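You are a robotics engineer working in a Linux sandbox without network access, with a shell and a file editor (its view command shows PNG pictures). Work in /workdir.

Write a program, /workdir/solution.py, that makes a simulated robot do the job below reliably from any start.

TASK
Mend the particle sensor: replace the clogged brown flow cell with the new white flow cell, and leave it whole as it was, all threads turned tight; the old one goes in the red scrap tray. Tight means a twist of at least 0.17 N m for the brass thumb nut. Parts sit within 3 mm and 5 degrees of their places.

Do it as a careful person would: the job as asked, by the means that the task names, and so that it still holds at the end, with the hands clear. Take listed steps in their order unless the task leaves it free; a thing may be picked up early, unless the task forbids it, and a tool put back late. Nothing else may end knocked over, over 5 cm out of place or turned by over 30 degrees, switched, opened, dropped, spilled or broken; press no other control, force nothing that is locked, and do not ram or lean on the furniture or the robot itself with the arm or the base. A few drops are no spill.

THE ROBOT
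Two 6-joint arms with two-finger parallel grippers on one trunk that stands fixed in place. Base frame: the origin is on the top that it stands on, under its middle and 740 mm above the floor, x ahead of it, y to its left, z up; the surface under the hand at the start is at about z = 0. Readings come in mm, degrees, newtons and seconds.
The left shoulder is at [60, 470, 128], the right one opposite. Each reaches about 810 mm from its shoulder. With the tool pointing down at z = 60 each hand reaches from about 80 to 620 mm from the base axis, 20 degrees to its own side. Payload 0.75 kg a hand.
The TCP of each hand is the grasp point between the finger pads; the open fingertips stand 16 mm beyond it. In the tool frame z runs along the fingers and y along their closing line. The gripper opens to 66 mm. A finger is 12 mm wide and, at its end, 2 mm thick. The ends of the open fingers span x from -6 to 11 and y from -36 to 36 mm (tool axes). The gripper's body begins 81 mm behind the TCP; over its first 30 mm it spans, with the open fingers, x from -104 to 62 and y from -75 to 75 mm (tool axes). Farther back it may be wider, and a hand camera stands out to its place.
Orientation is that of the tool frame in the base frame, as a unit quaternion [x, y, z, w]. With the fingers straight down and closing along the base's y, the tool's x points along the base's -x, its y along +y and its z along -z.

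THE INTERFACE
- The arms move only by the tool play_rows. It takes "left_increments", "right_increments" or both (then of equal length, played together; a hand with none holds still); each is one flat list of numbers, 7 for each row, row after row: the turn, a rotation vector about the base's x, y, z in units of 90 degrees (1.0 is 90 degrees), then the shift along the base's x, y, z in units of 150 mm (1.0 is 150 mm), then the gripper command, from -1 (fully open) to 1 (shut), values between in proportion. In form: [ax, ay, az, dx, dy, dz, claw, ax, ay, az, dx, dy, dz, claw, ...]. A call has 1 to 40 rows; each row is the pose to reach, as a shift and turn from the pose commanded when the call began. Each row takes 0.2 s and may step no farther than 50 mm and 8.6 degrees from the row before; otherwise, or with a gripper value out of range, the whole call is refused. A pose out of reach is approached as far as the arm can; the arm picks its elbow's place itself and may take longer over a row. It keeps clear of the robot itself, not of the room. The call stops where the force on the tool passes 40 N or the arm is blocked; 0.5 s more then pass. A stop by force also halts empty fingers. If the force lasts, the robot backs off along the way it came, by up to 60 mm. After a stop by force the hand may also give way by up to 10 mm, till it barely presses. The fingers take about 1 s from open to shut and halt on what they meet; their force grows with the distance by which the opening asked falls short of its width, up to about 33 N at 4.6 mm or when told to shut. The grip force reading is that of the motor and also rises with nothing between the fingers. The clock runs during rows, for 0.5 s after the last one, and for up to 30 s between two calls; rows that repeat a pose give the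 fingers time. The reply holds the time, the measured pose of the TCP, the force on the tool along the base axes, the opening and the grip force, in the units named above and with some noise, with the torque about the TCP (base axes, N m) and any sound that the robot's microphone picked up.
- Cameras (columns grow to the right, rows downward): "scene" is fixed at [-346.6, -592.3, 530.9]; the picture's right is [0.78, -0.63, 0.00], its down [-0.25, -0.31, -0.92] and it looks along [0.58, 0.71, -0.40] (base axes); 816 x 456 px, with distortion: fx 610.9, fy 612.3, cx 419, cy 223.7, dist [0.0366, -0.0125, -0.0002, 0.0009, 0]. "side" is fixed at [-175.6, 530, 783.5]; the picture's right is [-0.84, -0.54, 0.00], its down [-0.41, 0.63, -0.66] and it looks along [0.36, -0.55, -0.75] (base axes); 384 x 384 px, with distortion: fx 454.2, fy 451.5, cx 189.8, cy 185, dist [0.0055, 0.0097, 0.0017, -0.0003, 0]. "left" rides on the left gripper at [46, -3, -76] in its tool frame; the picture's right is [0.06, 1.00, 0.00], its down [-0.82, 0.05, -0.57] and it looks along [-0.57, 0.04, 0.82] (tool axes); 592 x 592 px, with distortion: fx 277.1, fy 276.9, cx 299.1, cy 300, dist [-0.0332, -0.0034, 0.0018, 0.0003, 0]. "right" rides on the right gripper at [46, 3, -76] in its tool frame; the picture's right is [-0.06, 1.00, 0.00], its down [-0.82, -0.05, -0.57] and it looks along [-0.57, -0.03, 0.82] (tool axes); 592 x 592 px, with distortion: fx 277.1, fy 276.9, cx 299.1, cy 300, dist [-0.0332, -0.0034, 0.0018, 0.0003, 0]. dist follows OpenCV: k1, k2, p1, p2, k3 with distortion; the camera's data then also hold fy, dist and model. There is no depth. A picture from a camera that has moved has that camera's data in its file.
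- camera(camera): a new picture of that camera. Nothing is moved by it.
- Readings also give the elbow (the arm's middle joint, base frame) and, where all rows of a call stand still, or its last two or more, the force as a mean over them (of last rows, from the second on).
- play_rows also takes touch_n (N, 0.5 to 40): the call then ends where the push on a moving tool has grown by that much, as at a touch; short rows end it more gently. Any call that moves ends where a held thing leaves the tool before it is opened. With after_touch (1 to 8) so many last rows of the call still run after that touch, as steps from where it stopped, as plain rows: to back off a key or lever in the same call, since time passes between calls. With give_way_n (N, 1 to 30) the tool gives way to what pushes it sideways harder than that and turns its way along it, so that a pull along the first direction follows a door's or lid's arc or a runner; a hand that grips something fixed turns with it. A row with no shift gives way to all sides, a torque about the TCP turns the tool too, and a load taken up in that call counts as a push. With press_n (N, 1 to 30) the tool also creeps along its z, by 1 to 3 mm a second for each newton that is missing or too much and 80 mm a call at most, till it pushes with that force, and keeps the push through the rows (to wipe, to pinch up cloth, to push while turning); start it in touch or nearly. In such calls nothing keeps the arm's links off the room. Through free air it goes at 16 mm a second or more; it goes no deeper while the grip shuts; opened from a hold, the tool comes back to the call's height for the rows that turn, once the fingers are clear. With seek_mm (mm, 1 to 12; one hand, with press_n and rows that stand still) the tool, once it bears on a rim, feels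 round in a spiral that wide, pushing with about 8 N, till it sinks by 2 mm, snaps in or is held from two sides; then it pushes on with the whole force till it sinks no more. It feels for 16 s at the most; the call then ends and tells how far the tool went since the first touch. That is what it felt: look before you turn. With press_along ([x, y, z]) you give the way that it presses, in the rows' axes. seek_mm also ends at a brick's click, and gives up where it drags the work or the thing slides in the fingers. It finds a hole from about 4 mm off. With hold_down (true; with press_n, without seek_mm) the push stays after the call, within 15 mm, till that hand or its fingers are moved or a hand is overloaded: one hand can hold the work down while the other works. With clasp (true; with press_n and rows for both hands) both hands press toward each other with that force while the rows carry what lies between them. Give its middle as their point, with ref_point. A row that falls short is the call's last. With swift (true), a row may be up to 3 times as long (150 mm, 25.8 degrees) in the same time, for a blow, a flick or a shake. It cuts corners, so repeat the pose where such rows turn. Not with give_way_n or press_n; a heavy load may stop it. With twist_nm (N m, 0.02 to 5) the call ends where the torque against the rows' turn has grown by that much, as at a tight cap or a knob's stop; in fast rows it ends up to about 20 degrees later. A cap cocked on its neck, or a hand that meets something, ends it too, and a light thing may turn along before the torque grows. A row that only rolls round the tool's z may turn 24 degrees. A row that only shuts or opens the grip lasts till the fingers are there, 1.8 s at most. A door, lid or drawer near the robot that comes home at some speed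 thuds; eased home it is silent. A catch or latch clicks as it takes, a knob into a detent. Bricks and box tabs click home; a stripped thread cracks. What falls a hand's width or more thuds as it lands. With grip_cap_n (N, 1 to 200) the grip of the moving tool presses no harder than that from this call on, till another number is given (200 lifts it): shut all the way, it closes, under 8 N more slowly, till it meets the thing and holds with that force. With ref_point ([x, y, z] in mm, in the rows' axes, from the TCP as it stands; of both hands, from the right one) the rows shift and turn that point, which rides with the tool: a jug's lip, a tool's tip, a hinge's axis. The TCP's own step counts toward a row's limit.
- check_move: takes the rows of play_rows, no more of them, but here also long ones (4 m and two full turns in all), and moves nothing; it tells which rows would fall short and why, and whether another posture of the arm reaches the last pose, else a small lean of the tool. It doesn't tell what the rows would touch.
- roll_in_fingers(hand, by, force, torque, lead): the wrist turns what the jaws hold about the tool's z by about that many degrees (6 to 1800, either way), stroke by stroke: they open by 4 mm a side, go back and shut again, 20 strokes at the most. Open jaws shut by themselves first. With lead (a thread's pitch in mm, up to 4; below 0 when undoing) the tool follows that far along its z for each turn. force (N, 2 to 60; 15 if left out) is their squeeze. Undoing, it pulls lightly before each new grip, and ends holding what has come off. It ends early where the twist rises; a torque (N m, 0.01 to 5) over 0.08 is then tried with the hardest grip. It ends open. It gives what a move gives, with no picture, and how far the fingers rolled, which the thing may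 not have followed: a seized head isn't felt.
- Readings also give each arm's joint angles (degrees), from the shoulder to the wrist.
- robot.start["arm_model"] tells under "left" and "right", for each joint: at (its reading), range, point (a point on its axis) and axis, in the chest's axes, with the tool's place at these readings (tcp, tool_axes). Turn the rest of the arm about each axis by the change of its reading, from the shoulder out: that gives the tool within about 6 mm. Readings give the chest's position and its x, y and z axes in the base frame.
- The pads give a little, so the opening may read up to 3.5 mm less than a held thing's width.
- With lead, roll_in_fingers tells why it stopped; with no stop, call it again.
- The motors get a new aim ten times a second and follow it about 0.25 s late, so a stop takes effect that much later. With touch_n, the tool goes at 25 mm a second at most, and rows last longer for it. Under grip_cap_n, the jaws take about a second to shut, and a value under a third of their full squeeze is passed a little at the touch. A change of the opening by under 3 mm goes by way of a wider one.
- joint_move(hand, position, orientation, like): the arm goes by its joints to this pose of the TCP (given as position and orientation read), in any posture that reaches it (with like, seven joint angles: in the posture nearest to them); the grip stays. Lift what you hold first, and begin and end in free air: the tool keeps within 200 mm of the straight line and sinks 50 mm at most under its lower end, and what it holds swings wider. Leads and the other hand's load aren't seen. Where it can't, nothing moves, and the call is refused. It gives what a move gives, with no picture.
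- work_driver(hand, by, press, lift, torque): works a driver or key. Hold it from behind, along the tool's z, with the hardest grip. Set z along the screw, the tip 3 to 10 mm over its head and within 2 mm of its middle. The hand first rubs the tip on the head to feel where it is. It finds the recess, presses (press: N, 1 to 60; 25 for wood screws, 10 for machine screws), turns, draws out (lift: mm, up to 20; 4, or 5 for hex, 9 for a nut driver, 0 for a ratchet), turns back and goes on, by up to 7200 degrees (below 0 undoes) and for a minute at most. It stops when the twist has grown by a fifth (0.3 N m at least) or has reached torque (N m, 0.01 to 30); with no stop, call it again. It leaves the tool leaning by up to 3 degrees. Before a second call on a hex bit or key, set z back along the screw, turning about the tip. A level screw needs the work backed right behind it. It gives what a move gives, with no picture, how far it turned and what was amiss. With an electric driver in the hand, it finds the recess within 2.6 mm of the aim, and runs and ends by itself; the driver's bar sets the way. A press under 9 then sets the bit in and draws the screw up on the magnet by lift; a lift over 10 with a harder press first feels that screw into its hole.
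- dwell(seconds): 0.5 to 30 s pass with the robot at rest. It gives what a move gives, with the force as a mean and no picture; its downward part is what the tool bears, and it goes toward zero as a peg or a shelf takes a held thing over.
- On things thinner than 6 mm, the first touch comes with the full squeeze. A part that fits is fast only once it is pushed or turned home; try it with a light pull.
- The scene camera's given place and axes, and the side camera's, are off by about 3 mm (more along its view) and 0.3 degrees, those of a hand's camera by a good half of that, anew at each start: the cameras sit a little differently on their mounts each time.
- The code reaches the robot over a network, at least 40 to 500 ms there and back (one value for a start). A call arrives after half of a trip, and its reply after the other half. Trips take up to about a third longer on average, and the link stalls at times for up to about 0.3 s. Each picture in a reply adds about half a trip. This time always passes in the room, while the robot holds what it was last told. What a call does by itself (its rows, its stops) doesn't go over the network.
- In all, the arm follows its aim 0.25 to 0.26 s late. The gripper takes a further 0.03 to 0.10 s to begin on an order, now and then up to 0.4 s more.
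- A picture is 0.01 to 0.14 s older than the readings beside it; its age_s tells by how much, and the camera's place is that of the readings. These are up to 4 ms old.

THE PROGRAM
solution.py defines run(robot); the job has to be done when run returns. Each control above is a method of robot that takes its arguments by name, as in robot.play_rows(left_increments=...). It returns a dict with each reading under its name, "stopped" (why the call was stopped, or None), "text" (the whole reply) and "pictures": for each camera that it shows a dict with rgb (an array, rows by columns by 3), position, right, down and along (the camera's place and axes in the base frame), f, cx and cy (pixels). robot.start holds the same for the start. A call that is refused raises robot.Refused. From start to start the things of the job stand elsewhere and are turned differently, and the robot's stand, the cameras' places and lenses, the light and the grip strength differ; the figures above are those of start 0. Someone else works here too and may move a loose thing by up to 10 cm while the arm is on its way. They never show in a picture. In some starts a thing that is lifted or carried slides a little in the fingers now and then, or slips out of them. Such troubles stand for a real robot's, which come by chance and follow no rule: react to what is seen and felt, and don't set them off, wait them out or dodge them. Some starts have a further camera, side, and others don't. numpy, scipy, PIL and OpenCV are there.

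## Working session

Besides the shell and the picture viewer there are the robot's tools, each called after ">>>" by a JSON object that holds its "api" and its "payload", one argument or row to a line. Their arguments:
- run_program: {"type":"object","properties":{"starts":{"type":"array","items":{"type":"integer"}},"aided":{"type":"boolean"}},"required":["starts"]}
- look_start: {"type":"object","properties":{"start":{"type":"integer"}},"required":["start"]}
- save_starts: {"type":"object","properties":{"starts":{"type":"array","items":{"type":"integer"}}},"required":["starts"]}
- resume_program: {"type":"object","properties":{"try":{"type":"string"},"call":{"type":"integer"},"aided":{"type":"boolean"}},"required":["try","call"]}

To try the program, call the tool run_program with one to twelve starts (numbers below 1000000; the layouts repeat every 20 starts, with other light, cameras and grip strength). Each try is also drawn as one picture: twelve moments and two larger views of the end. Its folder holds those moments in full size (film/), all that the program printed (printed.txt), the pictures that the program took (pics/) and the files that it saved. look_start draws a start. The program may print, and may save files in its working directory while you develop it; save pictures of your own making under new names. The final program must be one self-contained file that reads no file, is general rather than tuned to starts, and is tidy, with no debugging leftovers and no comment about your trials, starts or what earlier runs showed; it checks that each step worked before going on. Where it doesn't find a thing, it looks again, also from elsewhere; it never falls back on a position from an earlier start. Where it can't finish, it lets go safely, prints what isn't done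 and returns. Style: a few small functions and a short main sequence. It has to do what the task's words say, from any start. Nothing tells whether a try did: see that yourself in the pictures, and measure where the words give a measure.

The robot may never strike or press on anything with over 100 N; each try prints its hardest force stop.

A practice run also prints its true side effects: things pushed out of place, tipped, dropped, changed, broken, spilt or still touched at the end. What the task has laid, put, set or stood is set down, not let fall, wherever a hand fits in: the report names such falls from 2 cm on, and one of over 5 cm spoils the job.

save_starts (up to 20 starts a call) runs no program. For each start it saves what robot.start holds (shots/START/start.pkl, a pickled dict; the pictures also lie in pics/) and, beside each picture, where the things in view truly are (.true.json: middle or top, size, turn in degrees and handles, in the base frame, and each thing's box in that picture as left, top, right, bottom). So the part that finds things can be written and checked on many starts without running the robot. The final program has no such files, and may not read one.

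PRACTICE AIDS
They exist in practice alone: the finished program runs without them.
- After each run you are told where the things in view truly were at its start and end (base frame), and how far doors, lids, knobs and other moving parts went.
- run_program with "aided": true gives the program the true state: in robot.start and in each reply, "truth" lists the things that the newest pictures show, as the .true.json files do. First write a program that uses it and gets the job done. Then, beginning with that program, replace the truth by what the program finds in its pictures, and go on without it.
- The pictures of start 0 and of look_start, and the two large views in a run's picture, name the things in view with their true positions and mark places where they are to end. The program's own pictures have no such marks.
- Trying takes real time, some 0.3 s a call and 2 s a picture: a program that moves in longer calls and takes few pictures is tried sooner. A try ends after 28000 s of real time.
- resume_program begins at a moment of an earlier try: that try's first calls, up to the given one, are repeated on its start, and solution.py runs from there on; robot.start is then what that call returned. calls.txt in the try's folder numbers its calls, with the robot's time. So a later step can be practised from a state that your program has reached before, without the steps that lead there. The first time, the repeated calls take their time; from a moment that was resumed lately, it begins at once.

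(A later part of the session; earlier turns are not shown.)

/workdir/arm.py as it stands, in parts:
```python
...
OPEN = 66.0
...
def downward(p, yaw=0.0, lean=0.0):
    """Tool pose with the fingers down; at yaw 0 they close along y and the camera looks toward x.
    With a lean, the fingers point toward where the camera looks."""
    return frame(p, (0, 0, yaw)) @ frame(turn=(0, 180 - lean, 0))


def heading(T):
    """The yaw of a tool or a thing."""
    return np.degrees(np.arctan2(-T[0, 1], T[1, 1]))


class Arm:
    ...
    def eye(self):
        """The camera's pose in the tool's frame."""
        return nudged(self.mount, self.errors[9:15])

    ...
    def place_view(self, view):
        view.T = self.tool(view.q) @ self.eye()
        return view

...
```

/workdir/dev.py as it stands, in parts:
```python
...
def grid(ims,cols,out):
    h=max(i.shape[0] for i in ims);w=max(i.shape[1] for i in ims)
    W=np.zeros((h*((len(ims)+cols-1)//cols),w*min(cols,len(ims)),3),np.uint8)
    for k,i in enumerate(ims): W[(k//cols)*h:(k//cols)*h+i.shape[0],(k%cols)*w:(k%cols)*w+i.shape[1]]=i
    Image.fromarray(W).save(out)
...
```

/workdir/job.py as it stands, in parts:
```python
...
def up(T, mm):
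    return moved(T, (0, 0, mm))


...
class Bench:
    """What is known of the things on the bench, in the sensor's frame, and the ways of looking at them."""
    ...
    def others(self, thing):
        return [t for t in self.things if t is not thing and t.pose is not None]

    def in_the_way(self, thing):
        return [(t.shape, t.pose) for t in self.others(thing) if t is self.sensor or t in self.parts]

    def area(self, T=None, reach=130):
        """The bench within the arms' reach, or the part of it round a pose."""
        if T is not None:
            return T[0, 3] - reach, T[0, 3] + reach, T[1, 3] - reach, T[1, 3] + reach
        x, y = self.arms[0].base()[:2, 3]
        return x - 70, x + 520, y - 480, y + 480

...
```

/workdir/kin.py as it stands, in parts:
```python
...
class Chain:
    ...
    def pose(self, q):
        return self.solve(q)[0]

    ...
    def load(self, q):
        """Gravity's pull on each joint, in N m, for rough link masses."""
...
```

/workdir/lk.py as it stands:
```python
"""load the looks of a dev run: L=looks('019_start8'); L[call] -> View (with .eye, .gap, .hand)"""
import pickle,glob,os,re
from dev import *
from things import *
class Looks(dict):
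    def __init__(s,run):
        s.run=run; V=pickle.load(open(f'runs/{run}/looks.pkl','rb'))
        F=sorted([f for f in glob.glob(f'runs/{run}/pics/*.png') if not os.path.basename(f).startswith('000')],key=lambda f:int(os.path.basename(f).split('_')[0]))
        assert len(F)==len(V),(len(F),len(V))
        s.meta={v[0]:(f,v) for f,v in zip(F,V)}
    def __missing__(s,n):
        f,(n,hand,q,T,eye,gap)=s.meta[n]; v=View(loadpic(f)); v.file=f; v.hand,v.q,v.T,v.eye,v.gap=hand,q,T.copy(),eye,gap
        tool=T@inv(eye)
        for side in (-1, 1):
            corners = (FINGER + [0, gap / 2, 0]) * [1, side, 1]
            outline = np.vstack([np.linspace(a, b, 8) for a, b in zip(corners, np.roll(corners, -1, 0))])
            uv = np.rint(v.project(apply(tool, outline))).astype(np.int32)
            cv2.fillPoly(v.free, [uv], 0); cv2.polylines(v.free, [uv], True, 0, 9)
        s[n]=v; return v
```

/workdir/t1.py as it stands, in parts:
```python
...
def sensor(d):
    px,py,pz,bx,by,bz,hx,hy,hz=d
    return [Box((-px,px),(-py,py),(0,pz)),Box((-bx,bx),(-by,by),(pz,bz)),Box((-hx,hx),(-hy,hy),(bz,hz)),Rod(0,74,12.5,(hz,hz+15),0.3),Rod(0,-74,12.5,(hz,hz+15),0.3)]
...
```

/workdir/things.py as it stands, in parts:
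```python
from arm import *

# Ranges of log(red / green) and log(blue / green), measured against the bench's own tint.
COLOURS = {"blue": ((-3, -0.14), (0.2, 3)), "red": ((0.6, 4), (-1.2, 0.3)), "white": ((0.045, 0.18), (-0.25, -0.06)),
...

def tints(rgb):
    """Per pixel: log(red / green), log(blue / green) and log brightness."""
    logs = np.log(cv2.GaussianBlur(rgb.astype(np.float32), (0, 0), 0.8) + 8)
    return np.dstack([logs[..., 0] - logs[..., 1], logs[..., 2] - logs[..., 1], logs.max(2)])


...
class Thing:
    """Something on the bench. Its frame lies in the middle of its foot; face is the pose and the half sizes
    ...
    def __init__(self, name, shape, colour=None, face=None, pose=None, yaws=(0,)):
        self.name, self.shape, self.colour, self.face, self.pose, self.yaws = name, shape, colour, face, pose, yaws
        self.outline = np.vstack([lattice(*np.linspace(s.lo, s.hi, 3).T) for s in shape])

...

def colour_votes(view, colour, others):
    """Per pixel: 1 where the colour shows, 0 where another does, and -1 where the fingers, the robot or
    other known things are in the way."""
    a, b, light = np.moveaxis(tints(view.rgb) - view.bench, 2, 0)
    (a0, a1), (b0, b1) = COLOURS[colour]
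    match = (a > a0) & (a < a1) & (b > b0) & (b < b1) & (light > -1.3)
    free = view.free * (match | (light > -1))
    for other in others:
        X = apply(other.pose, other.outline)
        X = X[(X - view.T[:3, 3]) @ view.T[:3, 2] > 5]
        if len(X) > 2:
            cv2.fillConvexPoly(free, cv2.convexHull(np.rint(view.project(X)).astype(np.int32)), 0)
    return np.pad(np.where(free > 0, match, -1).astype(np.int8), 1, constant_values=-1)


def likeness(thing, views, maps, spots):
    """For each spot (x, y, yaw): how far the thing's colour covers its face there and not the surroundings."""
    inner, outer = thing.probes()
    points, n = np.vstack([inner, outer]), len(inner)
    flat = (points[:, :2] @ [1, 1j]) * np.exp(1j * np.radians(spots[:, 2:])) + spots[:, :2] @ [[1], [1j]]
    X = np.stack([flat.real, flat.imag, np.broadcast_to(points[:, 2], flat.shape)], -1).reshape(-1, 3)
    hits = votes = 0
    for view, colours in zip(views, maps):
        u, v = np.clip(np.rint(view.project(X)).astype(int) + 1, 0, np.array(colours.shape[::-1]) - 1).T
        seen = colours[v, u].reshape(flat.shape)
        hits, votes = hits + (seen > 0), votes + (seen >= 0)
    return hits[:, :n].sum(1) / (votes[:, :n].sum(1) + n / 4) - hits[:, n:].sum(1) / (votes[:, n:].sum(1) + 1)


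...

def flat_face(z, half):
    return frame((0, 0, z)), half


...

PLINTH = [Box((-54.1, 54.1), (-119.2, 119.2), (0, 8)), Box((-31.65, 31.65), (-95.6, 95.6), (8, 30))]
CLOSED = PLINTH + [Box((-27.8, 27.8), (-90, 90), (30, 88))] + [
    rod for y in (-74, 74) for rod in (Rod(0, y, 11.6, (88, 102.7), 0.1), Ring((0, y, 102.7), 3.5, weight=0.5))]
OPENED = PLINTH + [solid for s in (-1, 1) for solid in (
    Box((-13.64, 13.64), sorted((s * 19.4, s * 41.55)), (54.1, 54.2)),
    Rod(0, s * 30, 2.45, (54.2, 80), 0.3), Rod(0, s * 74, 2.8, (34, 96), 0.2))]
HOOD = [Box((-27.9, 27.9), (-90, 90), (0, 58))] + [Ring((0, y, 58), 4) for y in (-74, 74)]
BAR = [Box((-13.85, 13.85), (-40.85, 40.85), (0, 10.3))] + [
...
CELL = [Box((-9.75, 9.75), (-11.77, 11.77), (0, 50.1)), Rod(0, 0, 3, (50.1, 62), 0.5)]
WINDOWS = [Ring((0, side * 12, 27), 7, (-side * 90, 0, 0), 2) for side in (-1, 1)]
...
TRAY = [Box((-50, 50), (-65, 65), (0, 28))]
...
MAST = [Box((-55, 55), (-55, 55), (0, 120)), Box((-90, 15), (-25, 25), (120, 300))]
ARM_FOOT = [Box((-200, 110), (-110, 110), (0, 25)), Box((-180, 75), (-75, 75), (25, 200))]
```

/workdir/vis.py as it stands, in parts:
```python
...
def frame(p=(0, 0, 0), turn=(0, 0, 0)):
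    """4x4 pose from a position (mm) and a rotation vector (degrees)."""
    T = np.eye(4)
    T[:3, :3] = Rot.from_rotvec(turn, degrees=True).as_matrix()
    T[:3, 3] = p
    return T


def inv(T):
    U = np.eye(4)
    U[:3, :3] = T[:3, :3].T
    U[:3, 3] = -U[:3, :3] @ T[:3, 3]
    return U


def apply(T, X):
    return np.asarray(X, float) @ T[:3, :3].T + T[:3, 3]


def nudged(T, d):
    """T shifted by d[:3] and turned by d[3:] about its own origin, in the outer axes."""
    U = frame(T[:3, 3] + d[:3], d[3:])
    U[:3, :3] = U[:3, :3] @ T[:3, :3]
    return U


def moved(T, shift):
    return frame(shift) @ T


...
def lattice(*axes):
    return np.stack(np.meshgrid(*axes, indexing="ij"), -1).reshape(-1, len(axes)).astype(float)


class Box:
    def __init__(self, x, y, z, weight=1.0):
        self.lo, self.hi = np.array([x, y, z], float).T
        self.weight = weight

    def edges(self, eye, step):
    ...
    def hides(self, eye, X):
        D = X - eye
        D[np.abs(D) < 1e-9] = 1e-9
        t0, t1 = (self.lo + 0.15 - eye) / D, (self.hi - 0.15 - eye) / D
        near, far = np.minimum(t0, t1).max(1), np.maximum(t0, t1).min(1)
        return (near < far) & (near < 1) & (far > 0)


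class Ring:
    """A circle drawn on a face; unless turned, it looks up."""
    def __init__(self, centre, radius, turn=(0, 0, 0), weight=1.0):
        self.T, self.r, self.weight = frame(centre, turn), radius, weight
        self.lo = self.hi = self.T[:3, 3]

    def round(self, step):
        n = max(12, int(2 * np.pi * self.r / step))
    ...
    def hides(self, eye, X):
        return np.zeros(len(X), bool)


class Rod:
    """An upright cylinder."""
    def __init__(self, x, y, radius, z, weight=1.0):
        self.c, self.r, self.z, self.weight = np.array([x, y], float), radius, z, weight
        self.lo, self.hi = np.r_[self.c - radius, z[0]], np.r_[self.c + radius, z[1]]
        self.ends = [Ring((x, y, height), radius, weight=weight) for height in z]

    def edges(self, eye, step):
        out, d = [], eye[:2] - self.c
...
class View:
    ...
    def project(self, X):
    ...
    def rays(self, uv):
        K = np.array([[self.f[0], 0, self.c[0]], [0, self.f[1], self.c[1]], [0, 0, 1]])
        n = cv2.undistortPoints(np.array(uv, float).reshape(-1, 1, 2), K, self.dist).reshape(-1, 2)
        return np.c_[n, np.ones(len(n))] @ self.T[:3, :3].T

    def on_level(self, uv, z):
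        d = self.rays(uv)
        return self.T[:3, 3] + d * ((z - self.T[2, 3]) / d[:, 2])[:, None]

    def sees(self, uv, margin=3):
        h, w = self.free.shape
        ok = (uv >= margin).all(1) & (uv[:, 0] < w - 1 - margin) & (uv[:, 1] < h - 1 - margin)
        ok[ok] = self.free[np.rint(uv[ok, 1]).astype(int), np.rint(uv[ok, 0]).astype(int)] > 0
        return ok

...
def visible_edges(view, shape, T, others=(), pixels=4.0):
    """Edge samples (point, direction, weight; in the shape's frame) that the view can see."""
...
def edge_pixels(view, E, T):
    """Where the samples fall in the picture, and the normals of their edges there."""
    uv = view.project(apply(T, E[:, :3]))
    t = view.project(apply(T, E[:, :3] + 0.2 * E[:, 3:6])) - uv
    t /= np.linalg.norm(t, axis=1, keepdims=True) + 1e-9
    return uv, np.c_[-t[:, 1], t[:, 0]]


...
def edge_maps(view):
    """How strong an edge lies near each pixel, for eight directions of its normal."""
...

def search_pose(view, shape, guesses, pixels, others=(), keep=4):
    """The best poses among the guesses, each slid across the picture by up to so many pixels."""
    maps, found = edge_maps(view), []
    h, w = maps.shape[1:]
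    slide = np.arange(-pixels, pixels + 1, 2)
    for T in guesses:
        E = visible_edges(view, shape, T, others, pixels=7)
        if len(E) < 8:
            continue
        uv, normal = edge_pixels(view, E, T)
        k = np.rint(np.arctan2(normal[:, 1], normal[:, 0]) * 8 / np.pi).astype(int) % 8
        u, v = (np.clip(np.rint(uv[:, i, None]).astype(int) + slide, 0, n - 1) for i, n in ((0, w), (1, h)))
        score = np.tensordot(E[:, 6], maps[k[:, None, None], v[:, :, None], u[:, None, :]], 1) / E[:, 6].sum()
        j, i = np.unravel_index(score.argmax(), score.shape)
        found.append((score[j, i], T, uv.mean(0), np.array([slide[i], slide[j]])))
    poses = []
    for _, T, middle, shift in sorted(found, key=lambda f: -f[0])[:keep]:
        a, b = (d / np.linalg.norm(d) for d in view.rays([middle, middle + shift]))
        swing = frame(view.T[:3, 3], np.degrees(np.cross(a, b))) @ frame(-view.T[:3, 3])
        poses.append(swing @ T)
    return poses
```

```bash
cd /workdir; python3 - <<'E'
s=open('vis.py').read()
s=s.replace("""        self.lo, self.hi = np.array([x, y, z], float).T
        self.weight = weight
""","""        self.lo, self.hi = np.array([x, y, z], float).T
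        self.points, self.weight = lattice(*np.linspace(self.lo, self.hi, 3).T), weight
""")
s=s.replace("""        self.lo = self.hi = self.T[:3, 3]

    def round(self, step):""","""        self.points = self.round(radius / 3.9)[:, :3]
        self.lo, self.hi = self.points.min(0), self.points.max(0)

    def round(self, step):""")
s=s.replace("""        self.ends = [Ring((x, y, height), radius, weight=weight) for height in z]
""","""        self.ends = [Ring((x, y, height), radius, weight=weight) for height in z]
        self.points = np.vstack([end.points for end in self.ends])
""")
a=s.index('def search_pose')
s=s[:a]+'''def search_pose(view, shape, guesses, pixels, others=(), keep=4, level=None):
    """The best poses among the guesses, each slid across the picture by up to so many pixels: swung about
    the camera, or else shifted along the given level."""
    maps, found = edge_maps(view), []
    h, w = maps.shape[1:]
    slide = np.arange(-pixels, pixels + 1, 2)
    for T in guesses:
        E = visible_edges(view, shape, T, others, pixels=7)
        if len(E) < 8:
            continue
        uv, normal = edge_pixels(view, E, T)
        k = np.rint(np.arctan2(normal[:, 1], normal[:, 0]) * 8 / np.pi).astype(int) % 8
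        u, v = (np.clip(np.rint(uv[:, i, None]).astype(int) + slide, 0, n - 1) for i, n in ((0, w), (1, h)))
        score = np.tensordot(E[:, 6], maps[k[:, None, None], v[:, :, None], u[:, None, :]], 1) / E[:, 6].sum()
        j, i = np.unravel_index(score.argmax(), score.shape)
        found.append((score[j, i], T, [uv.mean(0), uv.mean(0) + (slide[i], slide[j])]))
    poses = []
    for _, T, ends in sorted(found, key=lambda f: -f[0])[:keep]:
        if level is None:
            a, b = (d / np.linalg.norm(d) for d in view.rays(ends))
            poses.append(frame(view.T[:3, 3], np.degrees(np.cross(a, b))) @ moved(T, -view.T[:3, 3]))
        else:
            a, b = view.on_level(ends, level)
            poses.append(moved(T, b - a))
    return poses
'''
open('vis.py','w').write(s)

s=open('things.py').read()
s=s.replace("from arm import *\n","from arm import *\nfrom scipy import ndimage\n")
s=s.replace("np.vstack([lattice(*np.linspace(s.lo, s.hi, 3).T) for s in shape])","np.vstack([s.points for s in shape])")
s=s.replace('''def likeness(thing, views, maps, spots):''','''def count_votes(views, maps, X):
    """For each point: in how many pictures it has the colour, and in how many it can be seen at all."""
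    hits = votes = 0
    for view, colours in zip(views, maps):
        u, v = np.clip(np.rint(view.project(X.reshape(-1, 3))).astype(int) + 1, 0, np.array(colours.shape[::-1]) - 1).T
        seen = colours[v, u].reshape(X.shape[:-1])
        hits, votes = hits + (seen > 0), votes + (seen >= 0)
    return hits, votes


def likeness(thing, views, maps, spots):''')
a=s.index("    X = np.stack([flat.real"); b=s.index("    return hits[:, :n]")
s=s[:a]+"    hits, votes = count_votes(views, maps, np.stack(np.broadcast_arrays(flat.real, flat.imag, points[:, 2]), -1))\n"+s[b:]
a=s.index("def flat_face"); b=s.index("PLINTH = ")
s=s[:a]+'''def lumps(part, views, maps, area, step=6):
    """The middles of the lumps in space that have the part's colour in the pictures; the likeliest comes first."""
    axes = np.arange(*area[:2], step), np.arange(*area[2:], step), np.arange(step / 2, 130, step)
    X = lattice(*axes)
    hits, votes = count_votes(views, maps, X)
    solid = (hits >= 2) & (hits > 0.6 * votes)
    labels = ndimage.label(solid.reshape([len(a) for a in axes]))[0].ravel()
    bulk = np.bincount(labels)[1:] * step ** 3 / part.size.prod()
    firm = np.bincount(labels, hits)[1:] / np.bincount(labels)[1:]
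    score = np.log(firm) - np.abs(np.log(bulk)) / 2
    return [np.average(X[labels == k + 1], 0, hits[labels == k + 1] ** 2) for k in np.argsort(-score)[:4] if bulk[k] > 0.1]


def flat_face(z, half):
    return frame((0, 0, z)), half


def on_bench(T, z):
    """The pose stood upright with its foot at height z."""
    return frame((*T[:2, 3], z), (0, 0, heading(T)))


def upright(T):
    return T[2, 2] > 0.996


def squared(T):
    """The pose with a slight tilt taken out, whichever side is up."""
    k = np.abs(T[2, :3]).argmax()
    axis = T[:3, k] * np.sign(T[2, k])
    return nudged(T, np.r_[0, 0, 0, np.degrees(np.cross(axis, (0, 0, 1)))]) if axis[2] > 0.996 else T


class Part(Thing):
    """A thing that gets handled: upright, it is gripped across its x, so far above its foot. It meets its
    guides when it is entry above its seat."""

    def __init__(self, name, shape, colour, grip_height, entry, seat, symmetry=360):
        super().__init__(name, shape, colour, pose=seat)
        self.grip_height, self.entry, self.seat, self.symmetry = grip_height, entry, seat, symmetry
        self.size, self.centre = shape[0].hi - shape[0].lo, (shape[0].hi + shape[0].lo) / 2
        self.round, self.flat = isinstance(shape[0], Rod), self.size[2] < self.size[0]
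        self.held, self.strokes, self.failed = None, 7, []

    def middle(self):
        return apply(self.pose, self.centre)

    def width(self, hold):
        return np.ptp(self.outline @ hold[:3, 1])

    def opening(self, hold):
        return min(OPEN, self.width(hold) + (18 if upright(self.pose) else 12))

    def holds(self):
        """Tool poses in the part's frame to grip it by as it lies, each with a cost."""
        if upright(self.pose):
            ways = [(yaw, 0) for yaw in range(0, 360, 45)] if self.round else lattice((90, -90), (0, 20, -20))
            return [(abs(lean) / 12, downward((0, 0, self.grip_height), yaw, lean)) for yaw, lean in ways]
        holds, lowest = [], apply(self.pose, self.outline)[:, 2].min()
        for x, y, z in np.vstack([self.pose[:3, :3].T, -self.pose[:3, :3].T]):
            across = frame(self.middle(), (0, 0, np.degrees(np.arctan2(-x, y)))) @ frame(turn=(np.degrees(np.arcsin(z)), 0, 0))
            for lean in (0, 20, -20, 45, -35):
                tool = across @ downward((0, 0, 0), 0, lean) @ frame((0, 0, -12))
                tips = apply(tool, lattice((-6, 11), [0], [16]))[:, 2].min()
                hold = inv(self.pose) @ moved(tool, (0, 0, max(0, lowest + 3.5 - tips)))
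                if abs(z) < 0.65 and self.width(hold) < 60:
                    holds.append((abs(lean) / 20 + 3 * abs(z), hold))
        return holds

    def rests(self):
        """Ways to set it on level ground, each with a cost: upright, or else on a side if it has fallen."""
        if upright(self.pose):
            return [(0, np.eye(4))]
        sides = [(0, 90, 0), (0, -90, 0)] + [(90, 0, 0), (-90, 0, 0)] * bool(self.size[1] < 30)
        turned = [frame(turn=turn) @ frame(-self.centre) for turn in sides]
        return [(0, np.eye(4))] + [(10, moved(T, (0, 0, -apply(T, self.outline)[:, 2].min()))) for T in turned]

    def alike(self, T):
        return [T @ frame(turn=(0, 0, yaw)) for yaw in range(0, 360, self.symmetry)]

    def likeliest(self, T):
        """Of the poses that look the same as T, the one that is most upright and least turned."""
        turns = [(0, 0, 0), (0, 0, 180)] + [(180, 0, 0), (0, 180, 0)] * bool(self.flat)
        poses = [T @ frame(self.centre, turn) @ frame(-self.centre) for turn in turns]
        return max(poses, key=lambda U: 9 * U[2, 2] + (self.pose is not None and U[:3, 1] @ self.pose[:3, 1]))

    def seated(self, T=None):
        T = self.pose if T is None else T
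        return upright(T) and np.hypot(*(T - self.seat)[:2, 3]) < 5 and abs((T - self.seat)[2, 3]) < self.entry + 4


def on_sensor(T):
    return T is not None and (np.abs(T[:2, 3]) < (30, 95)).all()


'''+s[b:]
s=s.replace("""    Box((-13.64, 13.64), sorted((s * 19.4, s * 41.55)), (54.1, 54.2)),
""","""    Box((-13.64, 13.64), sorted((s * 19.4, s * 41.55)), (54.1, 54.2)),
    Box((-13.3, 13.3), sorted((s * 19.7, s * 41.2)), (30, 54), 0),
""")
s=s.replace("""NUT = [Rod(0, 0, 12.1, (1, 14)), Ring((0, 0, 15), 11.4), Ring((0, 0, 15), 3.5)]""","""NUT = [Rod(0, 0, 12.1, (1, 14))] + [Ring((0, 0, z), r, (flip, 0, 0)) for z, flip in ((15, 0), (0, 180)) for r in (11.4, 3.5)]""")
s=s.replace("""    Ring((0, y, 10.3), radius) for y, radius in ((-30, 3.07), (0, 4.3), (30, 3.07))]""","""    Ring((0, y, z), r, (flip, 0, 0)) for z, flip in ((10.3, 0), (0, 180)) for y, r in ((-30, 3.07), (0, 4.3), (30, 3.07))]""")
open('things.py','w').write(s)
E
cat > t23.py <<'E'
"""white cell lumps in stored surveys"""
from lk import *
from job import *
import re,time,sys
class Rb: Refused=Exception
for run in sorted(glob.glob('runs/022*')+glob.glob('runs/021*')):
    run=run[5:]; F=glob.glob(f'runs/{run}/state*.pkl')
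    if not F: continue
    r=Rb(); r.start=pickle.load(open(f'runs/{run}/start.pkl','rb')); b=Bench(r); L=Looks(run)
    n0,S,(arms,poses)=pickle.load(open(min(F,key=lambda f:int(re.findall(r'\d+',f)[-1])),'rb'))
    b.things+=[Thing("arm",ARM_FOOT),Thing("arm",ARM_FOOT),Thing("mast",MAST)]; b.sensor.shape=OPENED
    for a,d in zip(b.arms,arms): a.__dict__.update(d)
    for t,p in zip(b.things,poses): t.pose=p
    A={a.hand:a for a in b.arms}; V=[]
    for n in sorted(L.meta):
        if n<=n0: v=L[n]; v.bench=A[v.hand].bench; V.append(A[v.hand].place_view(v))
    true=b.new.middle(); t0=time.time(); out=[]
    for views in (V[:6],V):
        maps=[colour_votes(v,'white',[t for t in b.others(b.new) if t not in (b.sensor,b.hood,b.tray)]) for v in views]
        out.append([ (c-true).round().astype(int).tolist() for c in lumps(b.new,views,maps,b.area())])
    print(run,*out,round(time.time()-t0,1))
E
python3 t23.py
```

```text
021_start10 [[-1, 9, 12], [-11, 61, 77], [1, -44, -19]] [[-1, 1, 17], [185, -287, -18]] 3.6
021_start14 [[1, 1, 16], [3, 7, -16], [181, 429, -19], [168, 422, -4]] [[1, -1, 16], [3, 8, -15], [179, 430, -15], [229, 77, -12]] 2.9
021_start19 [[2, 0, 16], [126, 66, -7], [-6, -1, -17], [4, 18, -7]] [[0, 1, 10], [130, 70, -12]] 2.8
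021_start2 [[200, 415, -13], [153, 34, -21], [17, 16, -14]] [[-2, 0, 17], [153, 26, -21], [199, 415, -14], [146, 21, -11]] 3.0
021_start5 [[-1, -1, 10], [220, 289, -8]] [[-1, 0, 8], [227, 293, -15], [172, 774, 103]] 3.0
021_start6 [[235, 327, -11], [157, -47, -18], [151, -63, -8], [0, -2, 20]] [[0, 2, 8], [243, 321, -14], [157, -44, -18], [151, -63, -10]] 2.5
021_start7 [[-1, 0, 8]] [[0, 4, -1], [173, -192, 104]] 2.4
021_start9 [[77, -90, -10], [139, 243, -11], [-5, -18, 40], [2, 27, -15]] [[-1, -1, 21], [76, -91, -11], [137, 239, -7], [311, 543, -12]] 2.8
022_start21 [[180, 335, -12], [1, 2, 9], [223, -45, -13], [-2, 141, 52]] [[0, 2, 0], [180, 338, -14], [228, -24, -3]] 3.5
022_start22 [[204, 415, -14], [156, 54, -22], [150, 48, -16], [17, 15, -15]] [[-1, -1, 17], [152, 45, -18], [203, 415, -14]] 2.8
022_start23 [] [[345, 579, 104]] 2.8
022_start24 [[-2, 0, 18]] [[-1, 2, 8], [-26, -60, -17], [15, -15, 65]] 2.9
022_start31 [[1, -1, 17]] [[0, 0, 16]] 3.3
022_start32 [[312, 85, -13], [0, 0, 13]] [[268, 445, -16], [0, -1, 0], [293, 89, -11], [277, 495, -22]] 3.1
022_start33 [[0, -1, 17], [241, 401, -17]] [[-1, 0, 10], [236, 401, -17], [0, -28, 74]] 2.7
022_start35 [[269, 301, -16], [1, -5, 16]] [[1, 2, 6], [269, 310, -16], [0, -53, 85]] 3.0
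022_start36 [[4, -1, 26]] [[0, 1, 9]] 3.0
022_start37 [[163, 275, -16], [-1, 0, 15], [236, -109, -1]] [[-2, 1, 8], [162, 273, -15], [236, -109, -1]] 3.3
022_start38 [[0, 12, -14], [1, 4, 8]] [[-1, 1, 14], [0, 11, -15], [276, 579, 102]] 3.4
022_start39 [[2, -1, 13], [126, 75, -8]] [[1, -1, 15], [131, 71, -12]] 3.2
```

```bash
cd /workdir; sed -i "s/if t not in (b.sensor,b.hood,b.tray)/if t.colour=='white'/" t23.py; python3 t23.py | sed 's/\[\[.*\]\] \[\[/[[/'
```

```text
021_start10 [[-1, 1, 22], [-117, -54, 29], [-100, 167, 56]] 3.7
021_start14 [[1, -1, 16], [3, 8, -15], [179, 430, -15], [229, 77, -12]] 2.6
021_start19 [[0, 1, 10], [130, 70, -12], [-209, 328, 48], [-297, 134, -2]] 3.1
021_start2 [[-4, -1, 19], [153, 26, -21], [199, 415, -14], [-224, 643, 93]] 3.1
021_start5 [[-1, 0, 9], [227, 293, -15], [172, 774, 103], [-114, 706, 9]] 3.1
021_start6 [[0, 2, 8], [243, 321, -14], [157, -44, -18], [151, -63, -10]] 2.7
021_start7 [[-1, -1, 7], [173, -192, 104], [-34, -155, -2], [-193, -111, 53]] 3.1
021_start9 [[76, -91, -11], [-122, 90, 24], [137, 239, -7]] 3.1
022_start21 [[0, 0, 9], [180, 338, -14], [-22, -102, -15], [-62, -115, 64]] 3.1
022_start22 [[-2, -1, 21], [152, 45, -18], [-95, 640, -5], [203, 415, -14]] 2.8
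022_start23 [[-78, -286, 59], [-116, 549, 41]] 3.0
022_start24 [[-1, 2, 7], [-98, -202, 32], [-107, 674, 102], [-10, -33, -1]] 2.6
022_start31 [[-1, 0, 17], [-222, 635, 100], [-68, 634, 64]] 2.7
022_start32 [[268, 445, -16], [293, 89, -11], [41, -53, 32], [277, 495, -22]] 2.5
022_start33 [[-1, 0, 11], [-60, 165, 29], [-31, -243, 96], [2, -259, -11]] 2.4
022_start35 [[1, 2, 6], [269, 310, -16], [-38, -110, 99], [-103, 75, 18]] 2.3
022_start36 [[0, 1, 11], [-17, 494, 44], [-39, 678, 100]] 2.5
022_start37 [[-2, 1, 8], [162, 273, -15], [-174, 616, 99], [-202, -262, 76]] 2.8
022_start38 [[-1, 1, 14], [0, 11, -15], [276, 579, 102]] 2.6
022_start39 [[1, -1, 15], [131, 71, -12], [-223, 511, 64]] 2.6
```

```bash
cd /workdir; cat > t24.py <<'E'
from lk import *
from job import *
import re,time,sys
class Rb: Refused=Exception
ims=[]
for run in ['022_start23','021_start9','022_start32']:
    F=glob.glob(f'runs/{run}/state*.pkl')
    r=Rb(); r.start=pickle.load(open(f'runs/{run}/start.pkl','rb')); b=Bench(r); L=Looks(run)
    n0,S,(arms,poses)=pickle.load(open(min(F,key=lambda f:int(re.findall(r'\d+',f)[-1])),'rb'))
    for a,d in zip(b.arms,arms): a.__dict__.update(d)
    for t,p in zip(b.things,poses): t.pose=p
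    A={a.hand:a for a in b.arms}; V=[]
    for n in sorted(L.meta):
        if n<=n0: v=L[n]; v.bench=A[v.hand].bench; V.append(A[v.hand].place_view(v))
    c=b.new.middle(); V=[v for v in V if v.sees(v.project(c),45)[0]]; V.sort(key=lambda v:np.linalg.norm(v.T[:3,3]-c)); top=[];bot=[]
    for v in (V*7)[:7]:
        u=v.project(c)[0].astype(int); m=colour_votes(v,'white',[b.leaflet])[1:-1,1:-1]; sl=np.s_[u[1]-45:u[1]+45,u[0]-45:u[0]+45]
        top.append(cv2.resize(v.rgb[sl],None,fx=2,fy=2)); bot.append(cv2.resize(np.array([[0,0,0],[255,255,0],[0,0,120]],np.uint8)[m[sl]],None,fx=2,fy=2,interpolation=0))
    ims+=top+bot
grid(ims,7,'v/m.png')
E
python3 t24.py
```

```text
(no output)
```

View /workdir/v/m.png

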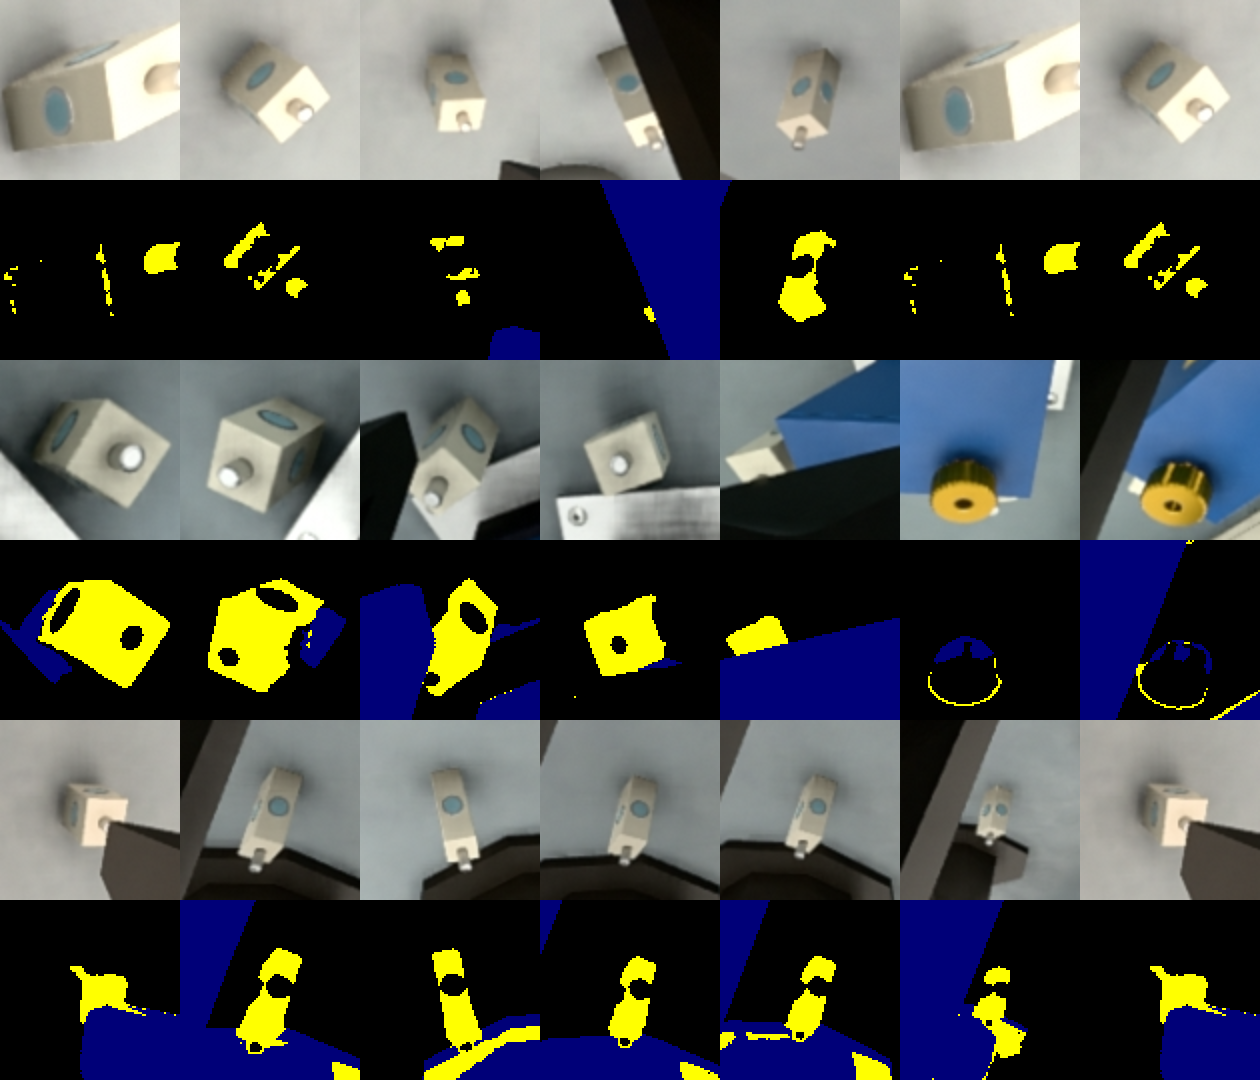

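```bash
cd /workdir; cat > sv2.py <<'E'
from lk import *
from job import *
import re,time,sys
class Rb: Refused=Exception
def surveys(pats=('022','021')):
  for run in sorted(sum([glob.glob(f'runs/{p}*') for p in pats],[])):
    run=run[5:]; F=glob.glob(f'runs/{run}/state*.pkl')
    if not F: continue
    r=Rb(); r.start=pickle.load(open(f'runs/{run}/start.pkl','rb')); b=Bench(r); L=Looks(run)
    n0,S,(arms,poses)=pickle.load(open(min(F,key=lambda f:int(re.findall(r'\d+',f)[-1])),'rb'))
    b.things+=[Thing("arm",ARM_FOOT),Thing("arm",ARM_FOOT),Thing("mast",MAST)]; b.sensor.shape=OPENED
    for a,d in zip(b.arms,arms): a.__dict__.update(d)
    for t,p in zip(b.things,poses): t.pose=p
    A={a.hand:a for a in b.arms}; V=[]
    for n in sorted(L.meta):
        if n<=n0: v=L[n]; v.bench=A[v.hand].bench; V.append(A[v.hand].place_view(v))
    yield run,b,V
E
cat > t25.py <<'E'
from sv2 import *
for run,b,V in surveys():
    T=b.new.pose; out={}
    for v in V:
        t=tints(v.rgb)-v.bench; e=apply(inv(T),v.T[:3,3])
        def get(key,X,U=T):
            X=apply(U,X)
            for s in b.sensor.shape+CLOSED: X=X[~s.hides(v.T[:3,3],X)]
            if not len(X): return
            uv=v.project(X); uv=np.rint(uv[v.sees(uv)]).astype(int)
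            if len(uv): out.setdefault((v.hand[0],key),[]).append(np.c_[t[uv[:,1],uv[:,0],:2],v.rgb[uv[:,1],uv[:,0]].max(1)])
        if np.linalg.norm(e)>330: continue
        get('top',lattice((-6,6),(-8,8),[50]))
        if abs(e[1])>60: get('side',lattice((-4,4),[np.sign(e[1])*11.8],(10,42)))
        if abs(e[0])>60: get('side',lattice([np.sign(e[0])*9.8],(-5,5),(10,42)))
        get('plate',lattice((-44,44),(-80,-30,30,80),[8]),np.eye(4))
        get('bench',lattice((-110,),(-80,0,80),[0]),np.eye(4))
    f=lambda k:'%.2f,%.2f,%d'%tuple(np.median(np.vstack(out[k]),0)) if k in out else '-'
    print(run[3:],*[k+' '+f(('r',k)).replace('0.','.') for k in ('top','side','plate','bench')],'| L',*[f(('l',k)).replace('0.','.') for k in ('top','side')])
E
python3 t25.py
```

```text
_start10 top .08,-.08,238 side .07,-.10,181 plate .07,-.03,210 bench .01,-.00,176 | L .08,-.10,247 .08,-.11,159
_start14 top - side - plate .06,-.03,242 bench -.00,.00,180 | L - -
_start19 top .09,-.12,203 side .06,-.11,117 plate .07,-.04,224 bench .00,-.00,153 | L .09,-.12,221 .09,-.12,143
_start2 top .09,-.11,228 side .06,-.10,128 plate .06,-.04,232 bench -.00,.00,164 | L .08,-.11,227 .06,-.11,129
_start5 top .08,-.11,238 side .07,-.10,143 plate .07,-.04,244 bench -.00,.00,188 | L - -
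_start6 top .08,-.11,211 side .07,-.11,133 plate .07,-.03,217 bench -.01,.01,145 | L - -
_start7 top .09,-.11,240 side .06,-.09,142 plate .07,-.02,185 bench -.00,.01,159 | L - -
_start9 top .09,-.11,197 side .07,-.14,119 plate .07,-.03,237 bench -.00,.00,146 | L .09,-.11,231 .06,-.10,164
_start21 top .09,-.11,246 side .07,-.11,163 plate .09,-.03,255 bench -.00,.00,202 | L - -
_start22 top .09,-.12,199 side .05,-.10,97 plate .07,-.05,215 bench -.00,-.00,142 | L .09,-.12,210 .05,-.11,107
_start23 top -.00,-.03,255 side .04,-.09,148 plate .00,-.02,255 bench -.01,.00,198 | L .07,-.08,229 .05,-.09,137
_start24 top .09,-.09,237 side .06,-.10,154 plate .07,-.03,251 bench -.01,.01,157 | L - -
_start31 top .08,-.11,229 side .07,-.11,139 plate .06,-.03,239 bench -.00,.00,145 | L .09,-.10,226 .08,-.11,146
_start32 top .08,-.10,248 side .07,-.11,170 plate .05,-.04,239 bench -.00,-.00,184 | L - -
_start33 top .09,-.11,230 side .08,-.12,140 plate .07,-.04,241 bench .00,-.01,154 | L - -
_start35 top .10,-.11,236 side .08,-.11,126 plate .08,-.04,235 bench .00,.00,165 | L - .07,-.11,120
_start36 top .08,-.11,236 side .06,-.10,125 plate .05,-.03,243 bench .00,.01,150 | L - .07,-.12,132
_start37 top .09,-.11,223 side .08,-.11,137 plate .07,-.04,220 bench -.00,.00,167 | L - .08,-.11,130
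_start38 top .07,-.09,253 side .05,-.09,146 plate .06,-.04,252 bench -.00,.00,208 | L .05,-.08,252 .07,-.10,200
_start39 top .09,-.11,248 side .05,-.09,142 plate .08,-.02,255 bench -.00,.01,201 | L .09,-.12,232 .05,-.09,126
```

```bash
cd /workdir; python3 - <<'E'
s=open('things.py').read()
a=s.index("# Ranges of"); b=s.index("def tints")
s=s[:a]+'''# Least and greatest log(red / green), log(blue / green) and log brightness, measured against the bench.
COLOURS = {"blue": ((-3, 0.2, -1.3), (-0.14, 3, 2)), "red": ((0.6, -1.2, -1.3), (4, 0.3, 2)),
           "white": ((0.025, -0.25, -0.7), (0.18, -0.06, 2)), "brass": ((0.14, -4, -1.3), (0.55, -0.45, 2)),
           "brown": ((0.2, -1.3, -1.3), (0.6, -0.22, 2))}


'''+s[b:]
a=s.index("def colour_votes"); b=s.index("    for other in others:")
s=s[:a]+'''def colour_votes(view, colour, others):
    """Per pixel: 1 where the colour shows, 0 where another does, and -1 where it is too dark or too bright to
    tell, or where the fingers or other known things are in the way."""
    tint = tints(view.rgb) - view.bench
    match = ((tint > COLOURS[colour][0]) & (tint < COLOURS[colour][1])).all(2).astype(np.uint8)
    match = cv2.morphologyEx(match, cv2.MORPH_OPEN, np.ones((3, 3)))
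    free = view.free * (match | (tint[..., 2] > -1) & (view.rgb[..., 1] < 250))
'''+s[b:]
s=s.replace('''def count_votes(views, maps, X):
    """For each point: in how many pictures it has the colour, and in how many it can be seen at all."""
''','''def count_votes(views, maps, X, screens=()):
    """For each point: in how many pictures it has the colour, and in how many it can be seen at all."""
''')
s=s.replace('''        seen = colours[v, u].reshape(X.shape[:-1])
''','''        seen = colours[v, u].reshape(X.shape[:-1])
        for shape, T in screens:
            seen[np.any([s.hides(apply(inv(T), view.T[:3, 3]), apply(inv(T), X)) for s in shape], 0)] = -1
''')
a=s.index("def lumps"); b=s.index("    labels = ndimage")
s=s[:a]+'''def lumps(part, views, others, screens, area, step=6):
    """The middles of the lumps in space that have the part's colour in the pictures; the likeliest comes first."""
    maps = [colour_votes(view, part.colour, [t for t in others if t.colour == part.colour]) for view in views]
    axes = np.arange(*area[:2], step), np.arange(*area[2:], step), np.arange(step / 2, 130, step)
    X = lattice(*axes)
    hits, votes = count_votes(views, maps, X)
    hits[hits > 1], votes[hits > 1] = count_votes(views, maps, X[hits > 1], screens)
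    solid = (hits > 1) & (hits > 0.55 * votes)
'''+s[b:]
s=s.replace("hits[hits > 1], votes[hits > 1] = count_votes(views, maps, X[hits > 1], screens)","likely = hits > 1\n    hits[likely], votes[likely] = count_votes(views, maps, X[likely], screens)")
s=s.replace("WINDOWS = [Ring((0, side * 12, 27), 7, (-side * 90, 0, 0), 2) for side in (-1, 1)]","""WINDOWS = [ring for s in (-1, 1) for ring in (Ring((0, s * 12, 27), 7, (-s * 90, 0, 0), 2),
                                              Ring((s * 10, 0, 27), 7, (0, s * 90, 0), 2))]""")
open('things.py','w').write(s)
E
cat > t23.py <<'E'
from sv2 import *
for run,b,V in surveys():
    true=b.new.middle(); t0=time.time()
    c=[(c-true).round().astype(int).tolist() for c in lumps(b.new,V,b.others(b.new),b.in_the_way(b.new),b.area())]
    print(run,c,round(time.time()-t0,1))
E
python3 t23.py
```

```text
021_start10 [[0, 0, 6], [-14, -486, -3], [-116, -52, 32], [134, 413, 98]] 2.4
021_start14 [[1, -2, 2], [178, 430, -15], [229, 76, -12], [-89, 684, 26]] 1.9
021_start19 [[0, 1, 8], [-275, 526, 62], [-276, 462, -5], [128, 64, -11]] 2.5
021_start2 [[0, 0, 6], [152, 28, -19], [-92, 644, -2], [-103, -229, -9]] 1.9
021_start5 [[0, -1, 7], [226, 292, -14], [177, 768, 101], [6, -76, -18]] 1.8
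021_start6 [[0, 1, 5], [154, -50, -14], [245, 322, -14], [-144, 620, 103]] 1.9
021_start7 [[0, -4, 5], [169, -189, 103], [-39, -136, 0], [170, -117, 104]] 2.3
021_start9 [[1, 0, 6], [75, -85, -9], [-146, 533, 60], [-219, 440, 102]] 2.1
022_start21 [[-1, -3, 7], [180, 337, -13], [226, -24, -2], [1, -100, -13]] 2.0
022_start22 [[0, 0, 8], [152, 51, -18], [205, 415, -14], [-88, -224, -5]] 1.9
022_start23 [[1, -1, 0], [48, 558, -6], [348, 574, 99], [345, 167, -20]] 2.4
022_start24 [[-2, -2, 5], [-107, 672, 101], [-105, -154, 81], [-75, 708, 99]] 1.9
022_start31 [[0, -1, 5], [-222, 635, 100]] 2.2
022_start32 [[269, 453, -16], [25, -140, 3], [-1, -8, 3], [300, 87, -9]] 2.2
022_start33 [[0, -2, 7], [-60, 164, 29], [236, 401, -17], [-168, 623, 101]] 1.8
022_start35 [[1, 2, 4], [44, -332, -8], [269, 261, -16], [44, 572, -2]] 2.3
022_start36 [[-1, -1, 6], [50, 672, -20]] 1.8
022_start37 [[-2, 1, 6], [162, 272, -14], [-171, 619, 100], [350, 551, 52]] 2.1
022_start38 [[-1, -1, 3], [275, 573, 96], [258, 522, 100]] 1.8
022_start39 [[1, -1, 8], [129, 71, -12], [-345, 516, 79], [-319, -350, 89]] 2.1
```

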